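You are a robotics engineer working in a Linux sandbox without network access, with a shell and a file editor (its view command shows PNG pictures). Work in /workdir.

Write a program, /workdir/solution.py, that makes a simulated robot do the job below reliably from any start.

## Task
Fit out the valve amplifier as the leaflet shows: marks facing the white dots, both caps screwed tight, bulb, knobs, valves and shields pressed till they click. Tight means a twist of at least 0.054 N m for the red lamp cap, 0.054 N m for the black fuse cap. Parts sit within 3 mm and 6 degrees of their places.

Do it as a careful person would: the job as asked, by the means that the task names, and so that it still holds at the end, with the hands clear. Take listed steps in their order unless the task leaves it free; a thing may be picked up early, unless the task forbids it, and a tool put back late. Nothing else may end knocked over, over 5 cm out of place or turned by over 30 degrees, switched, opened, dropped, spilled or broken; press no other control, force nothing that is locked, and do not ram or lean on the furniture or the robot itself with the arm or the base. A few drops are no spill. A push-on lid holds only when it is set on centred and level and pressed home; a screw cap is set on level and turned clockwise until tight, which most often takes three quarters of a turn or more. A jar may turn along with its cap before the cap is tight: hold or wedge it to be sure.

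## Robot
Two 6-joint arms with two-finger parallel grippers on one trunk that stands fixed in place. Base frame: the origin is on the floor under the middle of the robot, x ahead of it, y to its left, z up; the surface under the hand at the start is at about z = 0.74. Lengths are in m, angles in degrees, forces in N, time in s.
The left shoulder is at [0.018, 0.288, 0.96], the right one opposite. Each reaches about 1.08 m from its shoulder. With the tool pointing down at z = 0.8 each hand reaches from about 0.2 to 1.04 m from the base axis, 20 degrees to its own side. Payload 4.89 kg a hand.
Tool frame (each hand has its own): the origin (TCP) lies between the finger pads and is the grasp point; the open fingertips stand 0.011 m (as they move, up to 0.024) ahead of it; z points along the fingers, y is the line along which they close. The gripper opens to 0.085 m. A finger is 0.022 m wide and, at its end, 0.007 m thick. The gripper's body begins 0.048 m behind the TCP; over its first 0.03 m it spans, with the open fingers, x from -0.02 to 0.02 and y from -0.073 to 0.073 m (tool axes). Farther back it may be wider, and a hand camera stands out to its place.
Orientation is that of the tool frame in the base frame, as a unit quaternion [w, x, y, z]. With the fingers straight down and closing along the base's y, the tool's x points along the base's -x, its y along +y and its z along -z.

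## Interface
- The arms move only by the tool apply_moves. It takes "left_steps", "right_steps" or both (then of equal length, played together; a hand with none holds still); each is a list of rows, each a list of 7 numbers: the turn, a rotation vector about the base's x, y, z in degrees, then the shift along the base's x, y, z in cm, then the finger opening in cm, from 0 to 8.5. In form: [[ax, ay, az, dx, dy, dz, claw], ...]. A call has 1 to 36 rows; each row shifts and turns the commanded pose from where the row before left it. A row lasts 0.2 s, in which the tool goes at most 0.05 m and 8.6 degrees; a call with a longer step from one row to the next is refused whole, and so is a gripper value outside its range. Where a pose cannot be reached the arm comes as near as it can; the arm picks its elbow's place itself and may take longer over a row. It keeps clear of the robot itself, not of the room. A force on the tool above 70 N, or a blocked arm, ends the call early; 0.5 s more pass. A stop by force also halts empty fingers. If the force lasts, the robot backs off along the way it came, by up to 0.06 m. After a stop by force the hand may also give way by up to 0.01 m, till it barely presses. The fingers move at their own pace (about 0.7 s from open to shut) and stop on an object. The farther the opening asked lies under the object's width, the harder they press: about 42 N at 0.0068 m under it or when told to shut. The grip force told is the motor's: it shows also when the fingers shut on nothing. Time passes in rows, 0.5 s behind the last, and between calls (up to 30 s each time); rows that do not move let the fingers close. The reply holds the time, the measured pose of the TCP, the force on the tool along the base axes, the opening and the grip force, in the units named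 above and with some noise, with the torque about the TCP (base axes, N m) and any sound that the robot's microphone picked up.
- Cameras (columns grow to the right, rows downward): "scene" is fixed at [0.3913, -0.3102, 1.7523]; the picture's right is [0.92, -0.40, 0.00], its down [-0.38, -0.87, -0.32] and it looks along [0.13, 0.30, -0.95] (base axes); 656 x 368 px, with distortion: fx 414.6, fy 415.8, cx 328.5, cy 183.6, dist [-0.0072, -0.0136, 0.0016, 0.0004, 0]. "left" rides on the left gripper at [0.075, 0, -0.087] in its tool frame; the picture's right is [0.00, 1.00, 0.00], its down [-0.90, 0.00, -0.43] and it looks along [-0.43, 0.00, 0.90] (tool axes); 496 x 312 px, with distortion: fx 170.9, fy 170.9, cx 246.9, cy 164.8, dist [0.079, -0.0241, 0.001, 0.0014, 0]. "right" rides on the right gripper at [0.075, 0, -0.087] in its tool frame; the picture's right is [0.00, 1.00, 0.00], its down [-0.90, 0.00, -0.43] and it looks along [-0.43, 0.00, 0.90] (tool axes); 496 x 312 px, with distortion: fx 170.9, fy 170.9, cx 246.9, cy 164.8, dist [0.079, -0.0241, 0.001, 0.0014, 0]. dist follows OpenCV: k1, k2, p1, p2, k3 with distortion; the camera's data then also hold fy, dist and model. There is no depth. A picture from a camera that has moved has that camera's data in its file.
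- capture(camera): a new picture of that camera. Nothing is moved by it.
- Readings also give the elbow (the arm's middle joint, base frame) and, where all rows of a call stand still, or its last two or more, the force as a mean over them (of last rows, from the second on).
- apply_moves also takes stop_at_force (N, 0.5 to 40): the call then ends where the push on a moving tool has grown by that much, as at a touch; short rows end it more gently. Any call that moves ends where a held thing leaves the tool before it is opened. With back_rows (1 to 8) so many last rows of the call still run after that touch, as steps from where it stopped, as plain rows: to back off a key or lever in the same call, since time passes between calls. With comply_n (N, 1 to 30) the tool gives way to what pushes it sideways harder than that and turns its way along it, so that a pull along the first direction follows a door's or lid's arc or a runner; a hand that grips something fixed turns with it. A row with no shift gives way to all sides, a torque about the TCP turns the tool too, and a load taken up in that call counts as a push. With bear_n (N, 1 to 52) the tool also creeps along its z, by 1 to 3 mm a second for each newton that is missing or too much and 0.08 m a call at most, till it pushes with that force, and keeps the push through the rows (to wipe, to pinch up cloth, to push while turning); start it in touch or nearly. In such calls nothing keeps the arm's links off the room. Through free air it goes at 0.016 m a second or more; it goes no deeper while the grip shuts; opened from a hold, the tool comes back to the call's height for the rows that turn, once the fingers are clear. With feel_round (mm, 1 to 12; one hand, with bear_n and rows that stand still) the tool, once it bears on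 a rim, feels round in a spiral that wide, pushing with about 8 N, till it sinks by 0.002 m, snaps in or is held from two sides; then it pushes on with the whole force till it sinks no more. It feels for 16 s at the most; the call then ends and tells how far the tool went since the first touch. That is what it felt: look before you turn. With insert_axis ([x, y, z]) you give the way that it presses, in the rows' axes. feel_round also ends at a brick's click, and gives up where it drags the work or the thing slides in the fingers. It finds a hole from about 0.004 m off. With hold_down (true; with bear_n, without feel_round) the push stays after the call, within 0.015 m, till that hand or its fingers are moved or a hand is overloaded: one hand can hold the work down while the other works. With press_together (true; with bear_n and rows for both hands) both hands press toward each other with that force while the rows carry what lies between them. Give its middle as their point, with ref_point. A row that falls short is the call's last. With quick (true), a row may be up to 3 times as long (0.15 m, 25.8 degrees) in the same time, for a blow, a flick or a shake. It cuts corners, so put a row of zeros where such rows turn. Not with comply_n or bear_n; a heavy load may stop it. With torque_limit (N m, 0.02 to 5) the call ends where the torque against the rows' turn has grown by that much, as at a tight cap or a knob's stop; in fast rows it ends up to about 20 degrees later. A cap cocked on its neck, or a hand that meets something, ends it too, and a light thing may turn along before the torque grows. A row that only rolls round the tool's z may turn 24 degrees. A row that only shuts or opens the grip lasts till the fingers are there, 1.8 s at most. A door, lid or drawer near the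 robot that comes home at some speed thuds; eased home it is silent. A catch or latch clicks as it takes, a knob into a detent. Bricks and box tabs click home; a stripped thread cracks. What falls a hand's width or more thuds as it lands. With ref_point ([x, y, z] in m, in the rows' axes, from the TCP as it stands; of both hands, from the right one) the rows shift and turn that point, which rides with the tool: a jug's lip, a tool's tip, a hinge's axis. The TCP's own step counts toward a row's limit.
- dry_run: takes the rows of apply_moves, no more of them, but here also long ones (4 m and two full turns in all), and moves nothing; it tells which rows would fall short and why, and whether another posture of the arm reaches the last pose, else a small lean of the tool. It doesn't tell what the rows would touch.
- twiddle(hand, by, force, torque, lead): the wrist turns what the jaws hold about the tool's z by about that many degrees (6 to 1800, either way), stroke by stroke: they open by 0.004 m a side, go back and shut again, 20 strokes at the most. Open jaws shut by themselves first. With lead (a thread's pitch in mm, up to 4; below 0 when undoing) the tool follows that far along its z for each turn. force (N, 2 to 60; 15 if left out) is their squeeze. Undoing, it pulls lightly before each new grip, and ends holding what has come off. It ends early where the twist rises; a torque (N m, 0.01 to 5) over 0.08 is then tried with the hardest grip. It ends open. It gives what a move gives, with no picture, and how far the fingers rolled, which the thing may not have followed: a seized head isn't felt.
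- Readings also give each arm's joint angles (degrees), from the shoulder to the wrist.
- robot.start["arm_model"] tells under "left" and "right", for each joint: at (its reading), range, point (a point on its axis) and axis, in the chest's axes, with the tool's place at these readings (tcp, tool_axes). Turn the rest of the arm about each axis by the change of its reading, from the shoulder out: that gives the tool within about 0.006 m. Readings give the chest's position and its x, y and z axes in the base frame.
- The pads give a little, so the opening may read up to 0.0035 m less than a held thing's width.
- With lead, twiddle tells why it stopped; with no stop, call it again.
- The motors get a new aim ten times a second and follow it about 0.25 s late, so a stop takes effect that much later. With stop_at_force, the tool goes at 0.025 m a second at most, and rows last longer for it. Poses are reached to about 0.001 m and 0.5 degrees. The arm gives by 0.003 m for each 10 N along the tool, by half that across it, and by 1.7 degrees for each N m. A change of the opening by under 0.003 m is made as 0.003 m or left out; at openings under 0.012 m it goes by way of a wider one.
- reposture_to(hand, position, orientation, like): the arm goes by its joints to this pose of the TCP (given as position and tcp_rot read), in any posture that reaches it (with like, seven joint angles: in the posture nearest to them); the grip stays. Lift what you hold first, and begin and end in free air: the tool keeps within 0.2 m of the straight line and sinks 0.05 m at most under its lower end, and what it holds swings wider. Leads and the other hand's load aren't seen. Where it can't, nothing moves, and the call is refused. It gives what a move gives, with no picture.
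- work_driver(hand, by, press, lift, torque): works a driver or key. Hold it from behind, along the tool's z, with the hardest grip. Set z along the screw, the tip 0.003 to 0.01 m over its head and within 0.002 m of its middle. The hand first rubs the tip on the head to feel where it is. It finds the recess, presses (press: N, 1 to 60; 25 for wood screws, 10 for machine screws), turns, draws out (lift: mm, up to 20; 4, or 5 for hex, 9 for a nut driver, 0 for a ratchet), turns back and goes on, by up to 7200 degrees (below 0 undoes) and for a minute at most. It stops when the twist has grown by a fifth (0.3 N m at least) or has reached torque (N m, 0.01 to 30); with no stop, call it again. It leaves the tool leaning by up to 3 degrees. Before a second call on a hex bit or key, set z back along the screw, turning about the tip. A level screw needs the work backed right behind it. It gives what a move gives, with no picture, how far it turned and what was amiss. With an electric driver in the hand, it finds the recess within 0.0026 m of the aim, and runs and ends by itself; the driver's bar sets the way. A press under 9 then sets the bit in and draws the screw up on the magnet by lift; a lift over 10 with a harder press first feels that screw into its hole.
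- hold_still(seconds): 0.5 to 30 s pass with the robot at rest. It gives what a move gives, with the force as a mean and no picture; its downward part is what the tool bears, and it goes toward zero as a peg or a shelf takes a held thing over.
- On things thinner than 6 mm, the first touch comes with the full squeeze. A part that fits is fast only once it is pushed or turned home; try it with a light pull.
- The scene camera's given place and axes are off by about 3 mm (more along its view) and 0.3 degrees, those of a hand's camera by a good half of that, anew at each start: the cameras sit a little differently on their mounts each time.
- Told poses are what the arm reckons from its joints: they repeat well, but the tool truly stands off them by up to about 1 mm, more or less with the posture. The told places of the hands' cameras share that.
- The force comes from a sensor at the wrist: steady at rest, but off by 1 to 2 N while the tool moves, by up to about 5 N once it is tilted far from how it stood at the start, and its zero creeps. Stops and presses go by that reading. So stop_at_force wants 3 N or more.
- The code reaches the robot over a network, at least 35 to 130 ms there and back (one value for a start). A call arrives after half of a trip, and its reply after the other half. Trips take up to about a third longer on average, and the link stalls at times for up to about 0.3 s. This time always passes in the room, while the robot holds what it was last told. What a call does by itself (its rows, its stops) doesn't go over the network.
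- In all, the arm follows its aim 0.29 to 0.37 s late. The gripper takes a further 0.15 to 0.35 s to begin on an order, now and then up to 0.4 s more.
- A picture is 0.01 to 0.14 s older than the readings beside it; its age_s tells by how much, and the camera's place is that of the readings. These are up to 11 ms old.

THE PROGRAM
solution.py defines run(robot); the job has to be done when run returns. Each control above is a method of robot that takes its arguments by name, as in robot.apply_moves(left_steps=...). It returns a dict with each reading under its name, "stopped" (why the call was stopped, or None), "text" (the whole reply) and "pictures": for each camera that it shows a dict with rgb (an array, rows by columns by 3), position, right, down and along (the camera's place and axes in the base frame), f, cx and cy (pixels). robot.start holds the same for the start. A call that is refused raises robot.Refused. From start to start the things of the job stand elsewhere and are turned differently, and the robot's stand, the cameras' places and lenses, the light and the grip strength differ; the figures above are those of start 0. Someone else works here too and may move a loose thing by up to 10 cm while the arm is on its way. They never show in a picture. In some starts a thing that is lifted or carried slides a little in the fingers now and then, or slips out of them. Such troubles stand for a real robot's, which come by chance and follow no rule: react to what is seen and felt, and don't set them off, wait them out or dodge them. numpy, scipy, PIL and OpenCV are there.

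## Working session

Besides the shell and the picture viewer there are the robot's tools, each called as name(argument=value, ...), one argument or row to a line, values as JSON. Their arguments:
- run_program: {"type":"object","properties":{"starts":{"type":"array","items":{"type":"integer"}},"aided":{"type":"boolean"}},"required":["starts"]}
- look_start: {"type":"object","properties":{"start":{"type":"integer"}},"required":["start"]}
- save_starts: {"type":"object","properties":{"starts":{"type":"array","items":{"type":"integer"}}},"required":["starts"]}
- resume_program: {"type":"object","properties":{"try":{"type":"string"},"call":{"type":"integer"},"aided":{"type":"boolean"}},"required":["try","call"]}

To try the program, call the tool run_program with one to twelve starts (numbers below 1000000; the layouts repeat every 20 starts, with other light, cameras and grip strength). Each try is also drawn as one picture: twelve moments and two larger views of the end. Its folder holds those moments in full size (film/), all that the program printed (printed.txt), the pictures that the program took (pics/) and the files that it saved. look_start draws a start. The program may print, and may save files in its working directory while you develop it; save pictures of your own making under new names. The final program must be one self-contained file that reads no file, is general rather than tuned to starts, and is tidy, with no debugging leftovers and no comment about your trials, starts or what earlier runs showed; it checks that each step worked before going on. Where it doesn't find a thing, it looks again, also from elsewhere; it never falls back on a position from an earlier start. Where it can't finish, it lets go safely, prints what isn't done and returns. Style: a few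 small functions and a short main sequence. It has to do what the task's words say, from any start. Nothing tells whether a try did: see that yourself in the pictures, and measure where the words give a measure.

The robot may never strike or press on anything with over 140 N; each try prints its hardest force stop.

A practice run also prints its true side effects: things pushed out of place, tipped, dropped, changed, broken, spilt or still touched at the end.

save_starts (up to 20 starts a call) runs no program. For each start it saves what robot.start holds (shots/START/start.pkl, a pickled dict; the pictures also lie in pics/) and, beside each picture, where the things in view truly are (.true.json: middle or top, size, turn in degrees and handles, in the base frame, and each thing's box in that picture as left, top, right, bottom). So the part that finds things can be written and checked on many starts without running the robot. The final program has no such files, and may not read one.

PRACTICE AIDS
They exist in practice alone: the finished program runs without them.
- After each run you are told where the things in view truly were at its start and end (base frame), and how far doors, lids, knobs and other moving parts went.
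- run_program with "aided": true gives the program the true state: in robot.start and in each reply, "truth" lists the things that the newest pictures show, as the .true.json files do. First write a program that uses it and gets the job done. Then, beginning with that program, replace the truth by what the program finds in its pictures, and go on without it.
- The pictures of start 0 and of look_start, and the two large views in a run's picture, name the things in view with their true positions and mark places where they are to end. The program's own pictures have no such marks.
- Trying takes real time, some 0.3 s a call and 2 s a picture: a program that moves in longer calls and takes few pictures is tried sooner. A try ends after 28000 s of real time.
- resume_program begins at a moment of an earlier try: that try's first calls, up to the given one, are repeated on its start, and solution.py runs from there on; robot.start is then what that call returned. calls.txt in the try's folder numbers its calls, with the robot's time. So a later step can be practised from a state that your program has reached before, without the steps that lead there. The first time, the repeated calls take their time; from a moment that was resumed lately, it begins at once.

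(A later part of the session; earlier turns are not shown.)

run_program(
  starts=[20,21,27,30,31,32,34,35,36,37,38,39],
  aided=true,
)

```text
start 20: the program ran to its end; ended at 1957 s after 807 calls; force stops 0; side effects: none; picture: runs/021_start20/film.png
truly, at the start (base frame, m): mains fuse middle [0.547, -0.242, 0.761], turned -92.0 degrees; small valve middle [0.788, 0.139, 0.75], turned -149.0 degrees; valve shield middle [0.475, -0.303, 0.755], turned 75.0 degrees; small valve middle [0.708, 0.316, 0.75], turned 100.0 degrees; valve shield middle [0.686, -0.191, 0.755], turned 36.0 degrees; small valve middle [0.789, 0.214, 0.75], turned -21.0 degrees; valve shield middle [0.617, -0.321, 0.755], turned 116.0 degrees; power valve middle [0.507, 0.293, 0.755], turned -26.0 degrees; power valve middle [0.44, 0.018, 0.756], turned 106.0 degrees; rectifier valve middle [0.494, 0.195, 0.756], turned -141.0 degrees; cream amplifier knob middle [0.447, -0.078, 0.749], turned -25.0 degrees; black amplifier knob middle [0.646, 0.338, 0.749], turned -120.0 degrees; black amplifier knob middle [0.437, -0.235, 0.749], turned 157.0 degrees; black amplifier knob middle [0.44, 0.243, 0.749], turned 11.0 degrees; cream amplifier knob middle [0.502, -0.129, 0.749], turned -63.0 degrees; pilot bulb middle [0.567, -0.186, 0.745], turned 166.0 degrees
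truly, at the end (base frame, m): small valve middle [0.646, 0.042, 0.818], turned 169.0 degrees; valve shield middle [0.646, 0.134, 0.82], turned -176.0 degrees; small valve middle [0.646, 0.134, 0.818], turned 178.0 degrees; valve shield middle [0.646, 0.042, 0.82], turned 167.0 degrees; small valve middle [0.646, 0.088, 0.818], turned -169.0 degrees; valve shield middle [0.646, 0.088, 0.82], turned -177.0 degrees; power valve middle [0.647, -0.01, 0.833], turned -90.0 degrees; power valve middle [0.647, -0.061, 0.833], turned -89.0 degrees; rectifier valve middle [0.646, -0.114, 0.839], turned -90.0 degrees; cream amplifier knob middle [0.59, 0.136, 0.802], turned -89.0 degrees; black amplifier knob middle [0.59, 0.01, 0.802], turned -91.0 degrees; black amplifier knob middle [0.59, 0.094, 0.802], turned -90.0 degrees; black amplifier knob middle [0.59, 0.052, 0.802], turned -90.0 degrees; cream amplifier knob middle [0.59, -0.032, 0.802], turned -90.0 degrees; red lamp cap middle [0.59, -0.075, 0.81], turned 92.0 degrees; black fuse cap middle [0.59, -0.118, 0.815], turned 131.0 degrees
The amplifier is fitted out.

start 21: the program ran to its end; ended at 1988 s after 882 calls; force stops 0; side effects: none; picture: runs/021_start21/film.png
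truly, at the start (base frame, m): mains fuse middle [0.519, -0.29, 0.761], turned -78.0 degrees; small valve middle [0.529, 0.201, 0.75], turned 105.0 degrees; valve shield middle [0.379, 0.001, 0.755], turned 168.0 degrees; small valve middle [0.737, -0.005, 0.75], turned -5.0 degrees; valve shield middle [0.397, -0.154, 0.755], turned 98.0 degrees; small valve middle [0.405, 0.163, 0.75], turned 117.0 degrees; valve shield middle [0.462, -0.159, 0.755], turned 140.0 degrees; power valve middle [0.658, 0.234, 0.756], turned 22.0 degrees; power valve middle [0.752, -0.154, 0.756], turned -9.0 degrees; rectifier valve middle [0.419, 0.082, 0.756], turned -4.0 degrees; cream amplifier knob middle [0.459, -0.338, 0.749], turned 126.0 degrees; black amplifier knob middle [0.761, 0.071, 0.749], turned -133.0 degrees; black amplifier knob middle [0.42, -0.096, 0.749], turned 69.0 degrees; black amplifier knob middle [0.448, -0.239, 0.749], turned -114.0 degrees; cream amplifier knob middle [0.462, 0.007, 0.749], turned 5.0 degrees; pilot bulb middle [0.728, -0.115, 0.745], turned -112.0 degrees
truly, at the end (base frame, m): small valve middle [0.596, 0.034, 0.818], turned -125.0 degrees; valve shield middle [0.596, 0.034, 0.82], turned -163.0 degrees; small valve middle [0.596, -0.058, 0.818], turned -168.0 degrees; valve shield middle [0.596, -0.058, 0.82], turned -164.0 degrees; small valve middle [0.596, -0.012, 0.818], turned 166.0 degrees; valve shield middle [0.596, -0.012, 0.82], turned 167.0 degrees; power valve middle [0.596, -0.161, 0.833], turned -90.0 degrees; power valve middle [0.596, -0.11, 0.833], turned -90.0 degrees; rectifier valve middle [0.596, -0.214, 0.839], turned -90.0 degrees; cream amplifier knob middle [0.54, -0.132, 0.802], turned -89.0 degrees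; black amplifier knob middle [0.54, -0.006, 0.802], turned -90.0 degrees; black amplifier knob middle [0.54, -0.09, 0.802], turned -90.0 degrees; black amplifier knob middle [0.54, -0.048, 0.802], turned -89.0 degrees; cream amplifier knob middle [0.54, 0.036, 0.802], turned -90.0 degrees; red lamp cap middle [0.54, -0.175, 0.81], turned 97.0 degrees; black fuse cap middle [0.54, -0.218, 0.815], turned 92.0 degrees
The amplifier is fitted out.

start 27: the program ran to its end; ended at 2124 s after 776 calls; force stops 0; side effects: none; picture: runs/021_start27/film.png
truly, at the start (base frame, m): mains fuse middle [0.564, -0.181, 0.761], turned -68.0 degrees; small valve middle [0.704, 0.364, 0.75], turned 81.0 degrees; valve shield middle [0.419, -0.148, 0.755], turned 96.0 degrees; small valve middle [0.725, 0.312, 0.75], turned -9.0 degrees; valve shield middle [0.44, -0.032, 0.755], turned -26.0 degrees; small valve middle [0.74, 0.161, 0.75], turned -54.0 degrees; valve shield middle [0.863, -0.185, 0.755], turned 136.0 degrees; power valve middle [0.695, 0.42, 0.756], turned 156.0 degrees; power valve middle [0.442, 0.269, 0.756], turned -100.0 degrees; rectifier valve middle [0.408, 0.367, 0.756], turned -128.0 degrees; cream amplifier knob middle [0.747, -0.061, 0.749], turned -176.0 degrees; black amplifier knob middle [0.386, 0.074, 0.749], turned -28.0 degrees; black amplifier knob middle [0.403, 0.204, 0.749], turned -70.0 degrees; black amplifier knob middle [0.45, 0.139, 0.749], turned 18.0 degrees; cream amplifier knob middle [0.369, 0.274, 0.749], turned -88.0 degrees; pilot bulb middle [0.559, -0.09, 0.745], turned -99.0 degrees
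truly, at the end (base frame, m): small valve middle [0.596, 0.234, 0.818], turned 177.0 degrees; valve shield middle [0.596, 0.234, 0.82], turned 176.0 degrees; small valve middle [0.596, 0.188, 0.818], turned 170.0 degrees; valve shield middle [0.596, 0.188, 0.82], turned -178.0 degrees; small valve middle [0.596, 0.142, 0.818], turned 170.0 degrees; valve shield middle [0.596, 0.142, 0.82], turned -91.0 degrees; power valve middle [0.695, 0.42, 0.756], turned 156.0 degrees; power valve middle [0.442, 0.269, 0.756], turned -100.0 degrees; rectifier valve middle [0.596, -0.014, 0.839], turned -90.0 degrees; cream amplifier knob middle [0.54, 0.236, 0.802], turned -89.0 degrees; black amplifier knob middle [0.54, 0.152, 0.802], turned -90.0 degrees; black amplifier knob middle [0.54, 0.194, 0.802], turned -90.0 degrees; black amplifier knob middle [0.54, 0.11, 0.802], turned -90.0 degrees; cream amplifier knob middle [0.54, 0.068, 0.802], turned -91.0 degrees; red lamp cap middle [0.54, 0.025, 0.81], turned 92.0 degrees; black fuse cap middle [0.54, -0.018, 0.815], turned 92.0 degrees
Trouble: the arm does not get there
Trouble: the arm does not get there
Trouble: the arm does not get there
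Trouble: the arm does not get there
Trouble: the arm does not get there
Trouble: the arm does not get there
Trouble: the arm does not get there
Trouble: the arm does not get there
Trouble: the arm does not get there
Trouble: the arm does not get there
Trouble: the arm does not get there
Trouble: the arm does not get there
Trouble: the arm does not get there
Trouble: the arm does not get there
Trouble: the arm does not get there
Trouble: the arm does not get there
Not done: power valve, power valve

start 30: the program ran to its end; ended at 1647 s after 649 calls; force stops 0; side effects: valve shield1 on the floor; picture: runs/021_start30/film.png
truly, at the start (base frame, m): mains fuse middle [0.69, -0.365, 0.761], turned -112.0 degrees; small valve middle [0.657, 0.231, 0.75], turned -6.0 degrees; valve shield middle [0.505, -0.236, 0.755], turned -176.0 degrees; small valve middle [0.613, 0.247, 0.75], turned 117.0 degrees; valve shield middle [0.503, -0.144, 0.755], turned -36.0 degrees; small valve middle [0.474, 0.061, 0.75], turned 70.0 degrees; valve shield middle [0.496, -0.299, 0.755], turned 101.0 degrees; power valve middle [0.542, 0.194, 0.755], turned 167.0 degrees; power valve middle [0.506, 0.119, 0.755], turned 160.0 degrees; rectifier valve middle [0.836, 0.107, 0.756], turned -70.0 degrees; cream amplifier knob middle [0.842, -0.096, 0.749], turned -173.0 degrees; black amplifier knob middle [0.832, -0.152, 0.749], turned -18.0 degrees; black amplifier knob middle [0.568, -0.105, 0.749], turned -111.0 degrees; black amplifier knob middle [0.567, -0.215, 0.749], turned 140.0 degrees; cream amplifier knob middle [0.53, -0.391, 0.749], turned 91.0 degrees; pilot bulb middle [0.845, -0.353, 0.745], turned -77.0 degrees
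truly, at the end (base frame, m): small valve middle [0.696, -0.012, 0.818], turned -123.0 degrees; small valve middle [0.696, 0.034, 0.818], turned -147.0 degrees; valve shield middle [0.579, -0.246, 0.754], turned -50.0 degrees; small valve middle [0.696, -0.058, 0.818], turned -123.0 degrees; valve shield middle [0.696, 0.034, 0.82], turned -165.0 degrees; power valve middle [0.542, 0.194, 0.755], turned 167.0 degrees; power valve middle [0.506, 0.119, 0.755], turned 160.0 degrees; rectifier valve middle [0.836, 0.107, 0.756], turned -70.0 degrees; cream amplifier knob middle [0.64, -0.132, 0.802], turned -91.0 degrees; black amplifier knob middle [0.64, -0.09, 0.802], turned -92.0 degrees; black amplifier knob middle [0.64, -0.006, 0.802], turned -90.0 degrees; black amplifier knob middle [0.64, -0.048, 0.802], turned -90.0 degrees; cream amplifier knob middle [0.64, 0.036, 0.802], turned -90.0 degrees; red lamp cap middle [0.64, -0.175, 0.81], turned 90.0 degrees; black fuse cap middle [0.64, -0.218, 0.815], turned 91.0 degrees; maple guitar neck middle [0.593, -0.917, 0.774], turned -90.0 degrees
Trouble: the fingers did not find the lamp cap
Trouble: the arm was stopped on its way
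Trouble: the shield is out of reach
Trouble: the shield is out of reach
Trouble: the shield is out of reach
Trouble: the shield is out of reach
Trouble: the shield is out of reach
Trouble: the shield is out of reach
Trouble: the shield is out of reach
Trouble: the shield is out of reach
Trouble: the shield is out of reach
Trouble: the shield is out of reach
Trouble: the shield is out of reach
Trouble: the shield is out of reach
Trouble: the shield is out of reach
Trouble: the shield is out of reach
Trouble: the shield is out of reach
Trouble: the shield is out of reach
Not done: shield, shield, rectifier, power valve, power valve

start 31: the program ran to its end; ended at 1945 s after 848 calls; force stops 0; side effects: none; picture: runs/021_start31/film.png
truly, at the start (base frame, m): mains fuse middle [0.774, -0.18, 0.761], turned -98.0 degrees; small valve middle [0.797, 0.119, 0.75], turned -8.0 degrees; valve shield middle [0.629, -0.195, 0.755], turned -146.0 degrees; small valve middle [0.492, 0.34, 0.75], turned -135.0 degrees; valve shield middle [0.815, -0.113, 0.755], turned -168.0 degrees; small valve middle [0.757, 0.193, 0.75], turned -163.0 degrees; valve shield middle [0.49, -0.082, 0.755], turned 125.0 degrees; power valve middle [0.64, 0.356, 0.755], turned 30.0 degrees; power valve middle [0.692, 0.341, 0.755], turned 16.0 degrees; rectifier valve middle [0.466, 0.228, 0.757], turned 129.0 degrees; cream amplifier knob middle [0.503, 0.024, 0.749], turned -72.0 degrees; black amplifier knob middle [0.493, 0.109, 0.749], turned -110.0 degrees; black amplifier knob middle [0.688, -0.299, 0.749], turned -109.0 degrees; black amplifier knob middle [0.442, 0.034, 0.749], turned 100.0 degrees; cream amplifier knob middle [0.547, 0.347, 0.749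], turned 86.0 degrees; pilot bulb middle [0.819, -0.268, 0.745], turned -170.0 degrees
truly, at the end (base frame, m): small valve middle [0.646, 0.042, 0.818], turned -124.0 degrees; valve shield middle [0.646, 0.042, 0.82], turned -177.0 degrees; small valve middle [0.646, 0.134, 0.818], turned -178.0 degrees; valve shield middle [0.646, 0.088, 0.82], turned 165.0 degrees; small valve middle [0.646, 0.088, 0.818], turned -168.0 degrees; valve shield middle [0.646, 0.134, 0.82], turned -161.0 degrees; power valve middle [0.647, -0.061, 0.833], turned -90.0 degrees; power valve middle [0.646, -0.01, 0.833], turned -89.0 degrees; rectifier valve middle [0.646, -0.114, 0.839], turned -91.0 degrees; cream amplifier knob middle [0.59, 0.136, 0.802], turned -90.0 degrees; black amplifier knob middle [0.59, 0.094, 0.802], turned -90.0 degrees; black amplifier knob middle [0.59, 0.052, 0.802], turned -90.0 degrees; black amplifier knob middle [0.59, 0.01, 0.802], turned -90.0 degrees; cream amplifier knob middle [0.59, -0.032, 0.802], turned -91.0 degrees; red lamp cap middle [0.59, -0.075, 0.81], turned 93.0 degrees; black fuse cap middle [0.59, -0.118, 0.815], turned 91.0 degrees
The amplifier is fitted out.

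start 32: the program ran to its end; ended at 2075 s after 883 calls; force stops 0; side effects: none; picture: runs/021_start32/film.png
truly, at the start (base frame, m): mains fuse middle [0.572, -0.2, 0.761], turned -93.0 degrees; small valve middle [0.672, 0.43, 0.75], turned -150.0 degrees; valve shield middle [0.443, 0.031, 0.755], turned 88.0 degrees; small valve middle [0.725, 0.215, 0.75], turned -154.0 degrees; valve shield middle [0.771, -0.202, 0.755], turned -165.0 degrees; small valve middle [0.415, 0.257, 0.75], turned 44.0 degrees; valve shield middle [0.466, -0.099, 0.755], turned -175.0 degrees; power valve middle [0.708, 0.307, 0.756], turned 124.0 degrees; power valve middle [0.596, 0.465, 0.756], turned 1.0 degrees; rectifier valve middle [0.463, 0.379, 0.756], turned 29.0 degrees; cream amplifier knob middle [0.396, -0.067, 0.749], turned -170.0 degrees; black amplifier knob middle [0.448, 0.089, 0.749], turned 9.0 degrees; black amplifier knob middle [0.375, -0.238, 0.749], turned -175.0 degrees; black amplifier knob middle [0.414, -0.145, 0.749], turned -27.0 degrees; cream amplifier knob middle [0.523, 0.398, 0.749], turned 33.0 degrees; pilot bulb middle [0.636, -0.128, 0.745], turned -37.0 degrees
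truly, at the end (base frame, m): small valve middle [0.596, 0.092, 0.818], turned -147.0 degrees; valve shield middle [0.596, 0.184, 0.82], turned -178.0 degrees; valve shield middle [0.596, 0.138, 0.82], turned 164.0 degrees; small valve middle [0.596, 0.184, 0.818], turned 178.0 degrees; valve shield middle [0.596, 0.092, 0.82], turned 164.0 degrees; power valve middle [0.596, 0.04, 0.833], turned -88.0 degrees; power valve middle [0.597, -0.011, 0.833], turned -89.0 degrees; rectifier valve middle [0.597, -0.064, 0.839], turned -89.0 degrees; cream amplifier knob middle [0.54, 0.186, 0.802], turned -91.0 degrees; black amplifier knob middle [0.54, 0.102, 0.802], turned -91.0 degrees; black amplifier knob middle [0.54, 0.144, 0.802], turned -89.0 degrees; black amplifier knob middle [0.54, 0.06, 0.802], turned -90.0 degrees; cream amplifier knob middle [0.54, 0.018, 0.802], turned -90.0 degrees; red lamp cap middle [0.54, -0.025, 0.81], turned 90.0 degrees; black fuse cap middle [0.54, -0.068, 0.815], turned 91.0 degrees; maple guitar neck middle [0.493, -0.767, 0.774], turned -90.0 degrees
Trouble: the lamp cap does not go in
Trouble: the fingers did not find the black knob
The amplifier is fitted out.

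start 34: the program ran to its end; ended at 2072 s after 856 calls; force stops 0; side effects: none; picture: runs/021_start34/film.png
truly, at the start (base frame, m): mains fuse middle [0.703, -0.225, 0.761], turned -105.0 degrees; small valve middle [0.75, 0.27, 0.75], turned 41.0 degrees; valve shield middle [0.544, -0.229, 0.755], turned 151.0 degrees; small valve middle [0.724, 0.332, 0.75], turned -78.0 degrees; valve shield middle [0.783, 0.025, 0.755], turned -168.0 degrees; small valve middle [0.456, 0.243, 0.75], turned 176.0 degrees; valve shield middle [0.796, -0.308, 0.755], turned 84.0 degrees; power valve middle [0.492, 0.122, 0.756], turned -102.0 degrees; power valve middle [0.683, 0.34, 0.756], turned -8.0 degrees; rectifier valve middle [0.779, 0.18, 0.756], turned 136.0 degrees; cream amplifier knob middle [0.626, -0.182, 0.749], turned -129.0 degrees; black amplifier knob middle [0.444, 0.16, 0.749], turned -163.0 degrees; black amplifier knob middle [0.448, -0.3, 0.749], turned -62.0 degrees; black amplifier knob middle [0.527, 0.336, 0.749], turned 167.0 degrees; cream amplifier knob middle [0.451, -0.165, 0.749], turned 77.0 degrees; pilot bulb middle [0.434, -0.214, 0.745], turned 156.0 degrees
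truly, at the end (base frame, m): small valve middle [0.646, 0.087, 0.818], turned 175.0 degrees; valve shield middle [0.646, 0.134, 0.819], turned -166.0 degrees; small valve middle [0.646, 0.042, 0.818], turned 169.0 degrees; valve shield middle [0.646, 0.042, 0.82], turned -77.0 degrees; small valve middle [0.646, 0.134, 0.818], turned 177.0 degrees; valve shield middle [0.646, 0.088, 0.819], turned -158.0 degrees; power valve middle [0.646, -0.061, 0.833], turned -90.0 degrees; power valve middle [0.646, -0.01, 0.833], turned -90.0 degrees; rectifier valve middle [0.646, -0.114, 0.838], turned -90.0 degrees; cream amplifier knob middle [0.59, 0.136, 0.802], turned -90.0 degrees; black amplifier knob middle [0.59, 0.094, 0.802], turned -90.0 degrees; black amplifier knob middle [0.59, 0.052, 0.802], turned -91.0 degrees; black amplifier knob middle [0.59, 0.01, 0.802], turned -90.0 degrees; cream amplifier knob middle [0.59, -0.032, 0.802], turned -90.0 degrees; red lamp cap middle [0.59, -0.075, 0.81], turned 93.0 degrees; black fuse cap middle [0.59, -0.118, 0.815], turned 131.0 degrees
Trouble: the shield does not go in
The amplifier is fitted out.

start 35: the program ran to its end; ended at 1751 s after 732 calls; force stops 0; side effects: none; picture: runs/021_start35/film.png
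truly, at the start (base frame, m): small valve middle [0.444, 0.29, 0.75], turned -135.0 degrees; valve shield middle [0.657, -0.107, 0.755], turned -71.0 degrees; small valve middle [0.541, 0.414, 0.75], turned -179.0 degrees; valve shield middle [0.412, 0.005, 0.755], turned 73.0 degrees; small valve middle [0.692, 0.436, 0.75], turned -171.0 degrees; valve shield middle [0.559, -0.108, 0.755], turned -42.0 degrees; power valve middle [0.62, 0.424, 0.755], turned -129.0 degrees; power valve middle [0.424, 0.353, 0.756], turned 122.0 degrees; rectifier valve middle [0.714, 0.312, 0.756], turned 31.0 degrees; cream amplifier knob middle [0.45, -0.145, 0.749], turned -101.0 degrees; black amplifier knob middle [0.433, 0.182, 0.749], turned 48.0 degrees; black amplifier knob middle [0.466, 0.125, 0.749], turned -123.0 degrees; black amplifier knob middle [0.442, 0.455, 0.749], turned -116.0 degrees; cream amplifier knob middle [0.408, -0.072, 0.749], turned 13.0 degrees; pilot bulb middle [0.821, -0.196, 0.745], turned -63.0 degrees; red lamp cap middle [0.472, -0.077, 0.75], turned -33.0 degrees
truly, at the end (base frame, m): small valve middle [0.596, 0.188, 0.818], turned -167.0 degrees; valve shield middle [0.596, 0.188, 0.819], turned 178.0 degrees; small valve middle [0.596, 0.142, 0.818], turned 145.0 degrees; valve shield middle [0.596, 0.234, 0.819], turned 174.0 degrees; small valve middle [0.596, 0.234, 0.818], turned 169.0 degrees; valve shield middle [0.596, 0.142, 0.82], turned 172.0 degrees; power valve middle [0.596, 0.09, 0.832], turned -90.0 degrees; power valve middle [0.596, 0.039, 0.832], turned -89.0 degrees; rectifier valve middle [0.596, -0.014, 0.839], turned -89.0 degrees; cream amplifier knob middle [0.54, 0.236, 0.802], turned -89.0 degrees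; black amplifier knob middle [0.54, 0.194, 0.802], turned -90.0 degrees; black amplifier knob middle [0.54, 0.152, 0.802], turned -91.0 degrees; black amplifier knob middle [0.54, 0.11, 0.802], turned -90.0 degrees; cream amplifier knob middle [0.54, 0.068, 0.802], turned -89.0 degrees; red lamp cap middle [0.54, 0.025, 0.81], turned 93.0 degrees; black fuse cap middle [0.54, -0.018, 0.815], turned 91.0 degrees
The amplifier is fitted out.

start 36: the program ran to its end; ended at 1901 s after 785 calls; force stops 0; side effects: none; picture: runs/021_start36/film.png
truly, at the start (base frame, m): mains fuse middle [0.636, -0.391, 0.761], turned -62.0 degrees; small valve middle [0.42, 0.16, 0.75], turned 112.0 degrees; valve shield middle [0.529, -0.305, 0.755], turned -104.0 degrees; small valve middle [0.396, 0.061, 0.75], turned -85.0 degrees; valve shield middle [0.448, -0.143, 0.755], turned -96.0 degrees; small valve middle [0.453, 0.21, 0.75], turned -135.0 degrees; valve shield middle [0.746, -0.116, 0.755], turned -135.0 degrees; power valve middle [0.674, 0.231, 0.756], turned -109.0 degrees; power valve middle [0.716, 0.177, 0.756], turned 63.0 degrees; rectifier valve middle [0.724, -0.038, 0.756], turned 84.0 degrees; cream amplifier knob middle [0.674, -0.302, 0.749], turned 102.0 degrees; black amplifier knob middle [0.399, -0.066, 0.749], turned -92.0 degrees; black amplifier knob middle [0.461, -0.2, 0.749], turned -168.0 degrees; black amplifier knob middle [0.446, -0.01, 0.749], turned -115.0 degrees; cream amplifier knob middle [0.384, -0.29, 0.749], turned 164.0 degrees; pilot bulb middle [0.456, -0.268, 0.745], turned -171.0 degrees
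truly, at the end (base frame, m): small valve middle [0.596, -0.058, 0.818], turned -168.0 degrees; valve shield middle [0.596, -0.012, 0.82], turned -164.0 degrees; small valve middle [0.596, 0.034, 0.818], turned 178.0 degrees; valve shield middle [0.596, 0.034, 0.82], turned 165.0 degrees; small valve middle [0.596, -0.012, 0.818], turned 168.0 degrees; valve shield middle [0.596, -0.058, 0.82], turned -165.0 degrees; power valve middle [0.596, -0.161, 0.833], turned -90.0 degrees; power valve middle [0.596, -0.11, 0.832], turned -89.0 degrees; rectifier valve middle [0.596, -0.214, 0.839], turned -89.0 degrees; cream amplifier knob middle [0.54, -0.132, 0.802], turned -90.0 degrees; black amplifier knob middle [0.54, -0.048, 0.802], turned -89.0 degrees; black amplifier knob middle [0.54, -0.09, 0.802], turned -90.0 degrees; black amplifier knob middle [0.54, -0.006, 0.802], turned -90.0 degrees; cream amplifier knob middle [0.54, 0.036, 0.802], turned -89.0 degrees; red lamp cap middle [0.54, -0.175, 0.81], turned 96.0 degrees; black fuse cap middle [0.54, -0.218, 0.815], turned 90.0 degrees
The amplifier is fitted out.

start 37: the program ran to its end; ended at 1901 s after 839 calls; force stops 0; side effects: none; picture: runs/021_start37/film.png
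truly, at the start (base frame, m): mains fuse middle [0.629, -0.145, 0.761], turned -85.0 degrees; small valve middle [0.764, 0.316, 0.75], turned -37.0 degrees; valve shield middle [0.436, -0.057, 0.755], turned 60.0 degrees; small valve middle [0.719, 0.126, 0.75], turned 91.0 degrees; valve shield middle [0.38, -0.221, 0.755], turned -147.0 degrees; small valve middle [0.555, 0.366, 0.751], turned 83.0 degrees; valve shield middle [0.535, -0.201, 0.755], turned 127.0 degrees; power valve middle [0.696, 0.364, 0.755], turned 104.0 degrees; power valve middle [0.747, 0.403, 0.756], turned -172.0 degrees; rectifier valve middle [0.44, 0.268, 0.756], turned 43.0 degrees; cream amplifier knob middle [0.737, -0.059, 0.749], turned -113.0 degrees; black amplifier knob middle [0.442, 0.114, 0.749], turned 29.0 degrees; black amplifier knob middle [0.376, -0.143, 0.749], turned 73.0 degrees; black amplifier knob middle [0.447, 0.328, 0.749], turned 30.0 degrees; cream amplifier knob middle [0.424, -0.146, 0.749], turned 2.0 degrees; pilot bulb middle [0.512, -0.117, 0.745], turned -87.0 degrees
truly, at the end (base frame, m): small valve middle [0.596, 0.092, 0.818], turned -169.0 degrees; valve shield middle [0.596, 0.138, 0.82], turned -180.0 degrees; small valve middle [0.596, 0.184, 0.818], turned 146.0 degrees; valve shield middle [0.596, 0.092, 0.82], turned -166.0 degrees; small valve middle [0.596, 0.138, 0.818], turned 149.0 degrees; valve shield middle [0.596, 0.184, 0.82], turned -166.0 degrees; power valve middle [0.596, 0.04, 0.833], turned -88.0 degrees; power valve middle [0.596, -0.011, 0.833], turned -89.0 degrees; rectifier valve middle [0.597, -0.064, 0.839], turned -89.0 degrees; cream amplifier knob middle [0.54, 0.186, 0.802], turned -90.0 degrees; black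 amplifier knob middle [0.54, 0.144, 0.802], turned -90.0 degrees; black amplifier knob middle [0.54, 0.06, 0.802], turned -90.0 degrees; black amplifier knob middle [0.54, 0.102, 0.802], turned -90.0 degrees; cream amplifier knob middle [0.54, 0.018, 0.802], turned -90.0 degrees; red lamp cap middle [0.54, -0.025, 0.81], turned 93.0 degrees; black fuse cap middle [0.54, -0.068, 0.815], turned 91.0 degrees
The amplifier is fitted out.

start 38: the program ran to its end; ended at 2090 s after 816 calls; force stops 0; side effects: none; picture: runs/021_start38/film.png
truly, at the start (base frame, m): small valve middle [0.394, 0.317, 0.75], turned 73.0 degrees; valve shield middle [0.795, -0.143, 0.755], turned 102.0 degrees; small valve middle [0.448, 0.38, 0.75], turned 87.0 degrees; valve shield middle [0.739, -0.079, 0.755], turned 0.0 degrees; small valve middle [0.694, 0.405, 0.75], turned -165.0 degrees; valve shield middle [0.526, -0.138, 0.755], turned -100.0 degrees; power valve middle [0.431, 0.142, 0.755], turned -162.0 degrees; power valve middle [0.763, 0.336, 0.756], turned -164.0 degrees; rectifier valve middle [0.63, 0.437, 0.756], turned 11.0 degrees; cream amplifier knob middle [0.45, 0.3, 0.749], turned -133.0 degrees; black amplifier knob middle [0.415, 0.033, 0.749], turned 125.0 degrees; black amplifier knob middle [0.465, 0.024, 0.749], turned -16.0 degrees; black amplifier knob middle [0.472, -0.076, 0.749], turned -18.0 degrees; cream amplifier knob middle [0.436, -0.141, 0.749], turned -92.0 degrees; pilot bulb middle [0.436, -0.191, 0.745], turned -178.0 degrees; red lamp cap middle [0.589, -0.19, 0.75], turned 147.0 degrees
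truly, at the end (base frame, m): small valve middle [0.596, 0.234, 0.818], turned 180.0 degrees; valve shield middle [0.596, 0.188, 0.82], turned 165.0 degrees; small valve middle [0.596, 0.188, 0.818], turned 179.0 degrees; valve shield middle [0.596, 0.142, 0.82], turned -165.0 degrees; small valve middle [0.596, 0.142, 0.818], turned 126.0 degrees; valve shield middle [0.596, 0.234, 0.82], turned -165.0 degrees; power valve middle [0.596, 0.039, 0.832], turned -88.0 degrees; power valve middle [0.596, 0.09, 0.833], turned -89.0 degrees; rectifier valve middle [0.597, -0.014, 0.839], turned -90.0 degrees; cream amplifier knob middle [0.54, 0.236, 0.802], turned -90.0 degrees; black amplifier knob middle [0.54, 0.194, 0.802], turned -89.0 degrees; black amplifier knob middle [0.54, 0.11, 0.802], turned -90.0 degrees; black amplifier knob middle [0.54, 0.152, 0.802], turned -91.0 degrees; cream amplifier knob middle [0.54, 0.068, 0.802], turned -91.0 degrees; red lamp cap middle [0.54, 0.025, 0.81], turned 93.0 degrees; black fuse cap middle [0.54, -0.018, 0.815], turned 90.0 degrees
The amplifier is fitted out.

start 39: the program ran to its end; ended at 1894 s after 786 calls; force stops 0; side effects: none; picture: runs/021_start39/film.png
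truly, at the start (base frame, m): mains fuse middle [0.669, -0.26, 0.761], turned -65.0 degrees; small valve middle [0.683, 0.292, 0.75], turned 115.0 degrees; valve shield middle [0.509, -0.164, 0.755], turned 113.0 degrees; small valve middle [0.768, 0.189, 0.75], turned 106.0 degrees; valve shield middle [0.542, -0.334, 0.755], turned 129.0 degrees; small valve middle [0.755, 0.25, 0.75], turned 6.0 degrees; valve shield middle [0.467, -0.328, 0.755], turned 39.0 degrees; power valve middle [0.481, 0.269, 0.756], turned 21.0 degrees; power valve middle [0.791, 0.127, 0.756], turned -74.0 degrees; rectifier valve middle [0.437, -0.033, 0.756], turned 150.0 degrees; cream amplifier knob middle [0.497, 0.081, 0.749], turned 111.0 degrees; black amplifier knob middle [0.527, -0.048, 0.749], turned -98.0 degrees; black amplifier knob middle [0.789, 0.038, 0.749], turned 117.0 degrees; black amplifier knob middle [0.446, 0.052, 0.749], turned 169.0 degrees; cream amplifier knob middle [0.584, -0.263, 0.749], turned -152.0 degrees; pilot bulb middle [0.609, -0.334, 0.745], turned -102.0 degrees
truly, at the end (base frame, m): small valve middle [0.646, 0.084, 0.818], turned 177.0 degrees; valve shield middle [0.646, -0.008, 0.82], turned 165.0 degrees; small valve middle [0.646, -0.008, 0.818], turned 143.0 degrees; valve shield middle [0.646, 0.038, 0.82], turned -165.0 degrees; small valve middle [0.646, 0.038, 0.818], turned 166.0 degrees; valve shield middle [0.646, 0.084, 0.82], turned -179.0 degrees; power valve middle [0.646, -0.111, 0.833], turned -89.0 degrees; power valve middle [0.646, -0.06, 0.833], turned -89.0 degrees; rectifier valve middle [0.646, -0.164, 0.839], turned -90.0 degrees; cream amplifier knob middle [0.59, 0.086, 0.802], turned -90.0 degrees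; black amplifier knob middle [0.59, 0.002, 0.802], turned -91.0 degrees; black amplifier knob middle [0.59, 0.044, 0.802], turned -90.0 degrees; black amplifier knob middle [0.59, -0.04, 0.802], turned -90.0 degrees; cream amplifier knob middle [0.59, -0.082, 0.802], turned -90.0 degrees; red lamp cap middle [0.59, -0.125, 0.81], turned 103.0 degrees; black fuse cap middle [0.59, -0.168, 0.815], turned 95.0 degrees
The amplifier is fitted out.
```

```bash
cd /workdir && ls runs | tail -20 && wc -l src/*.py
```

```text
020_start13
020_start2
020_start28
020_start3
020_start5
020_start6
020_start8
020_start9
021_start20
021_start21
021_start27
021_start30
021_start31
021_start32
021_start34
021_start35
021_start36
021_start37
021_start38
021_start39
  269 src/1_base.py
  160 src/2_parts.py
  292 src/3_bench.py
  183 src/4_find.py
  209 src/5_hands.py
  298 src/6_job.py
 1411 total
```

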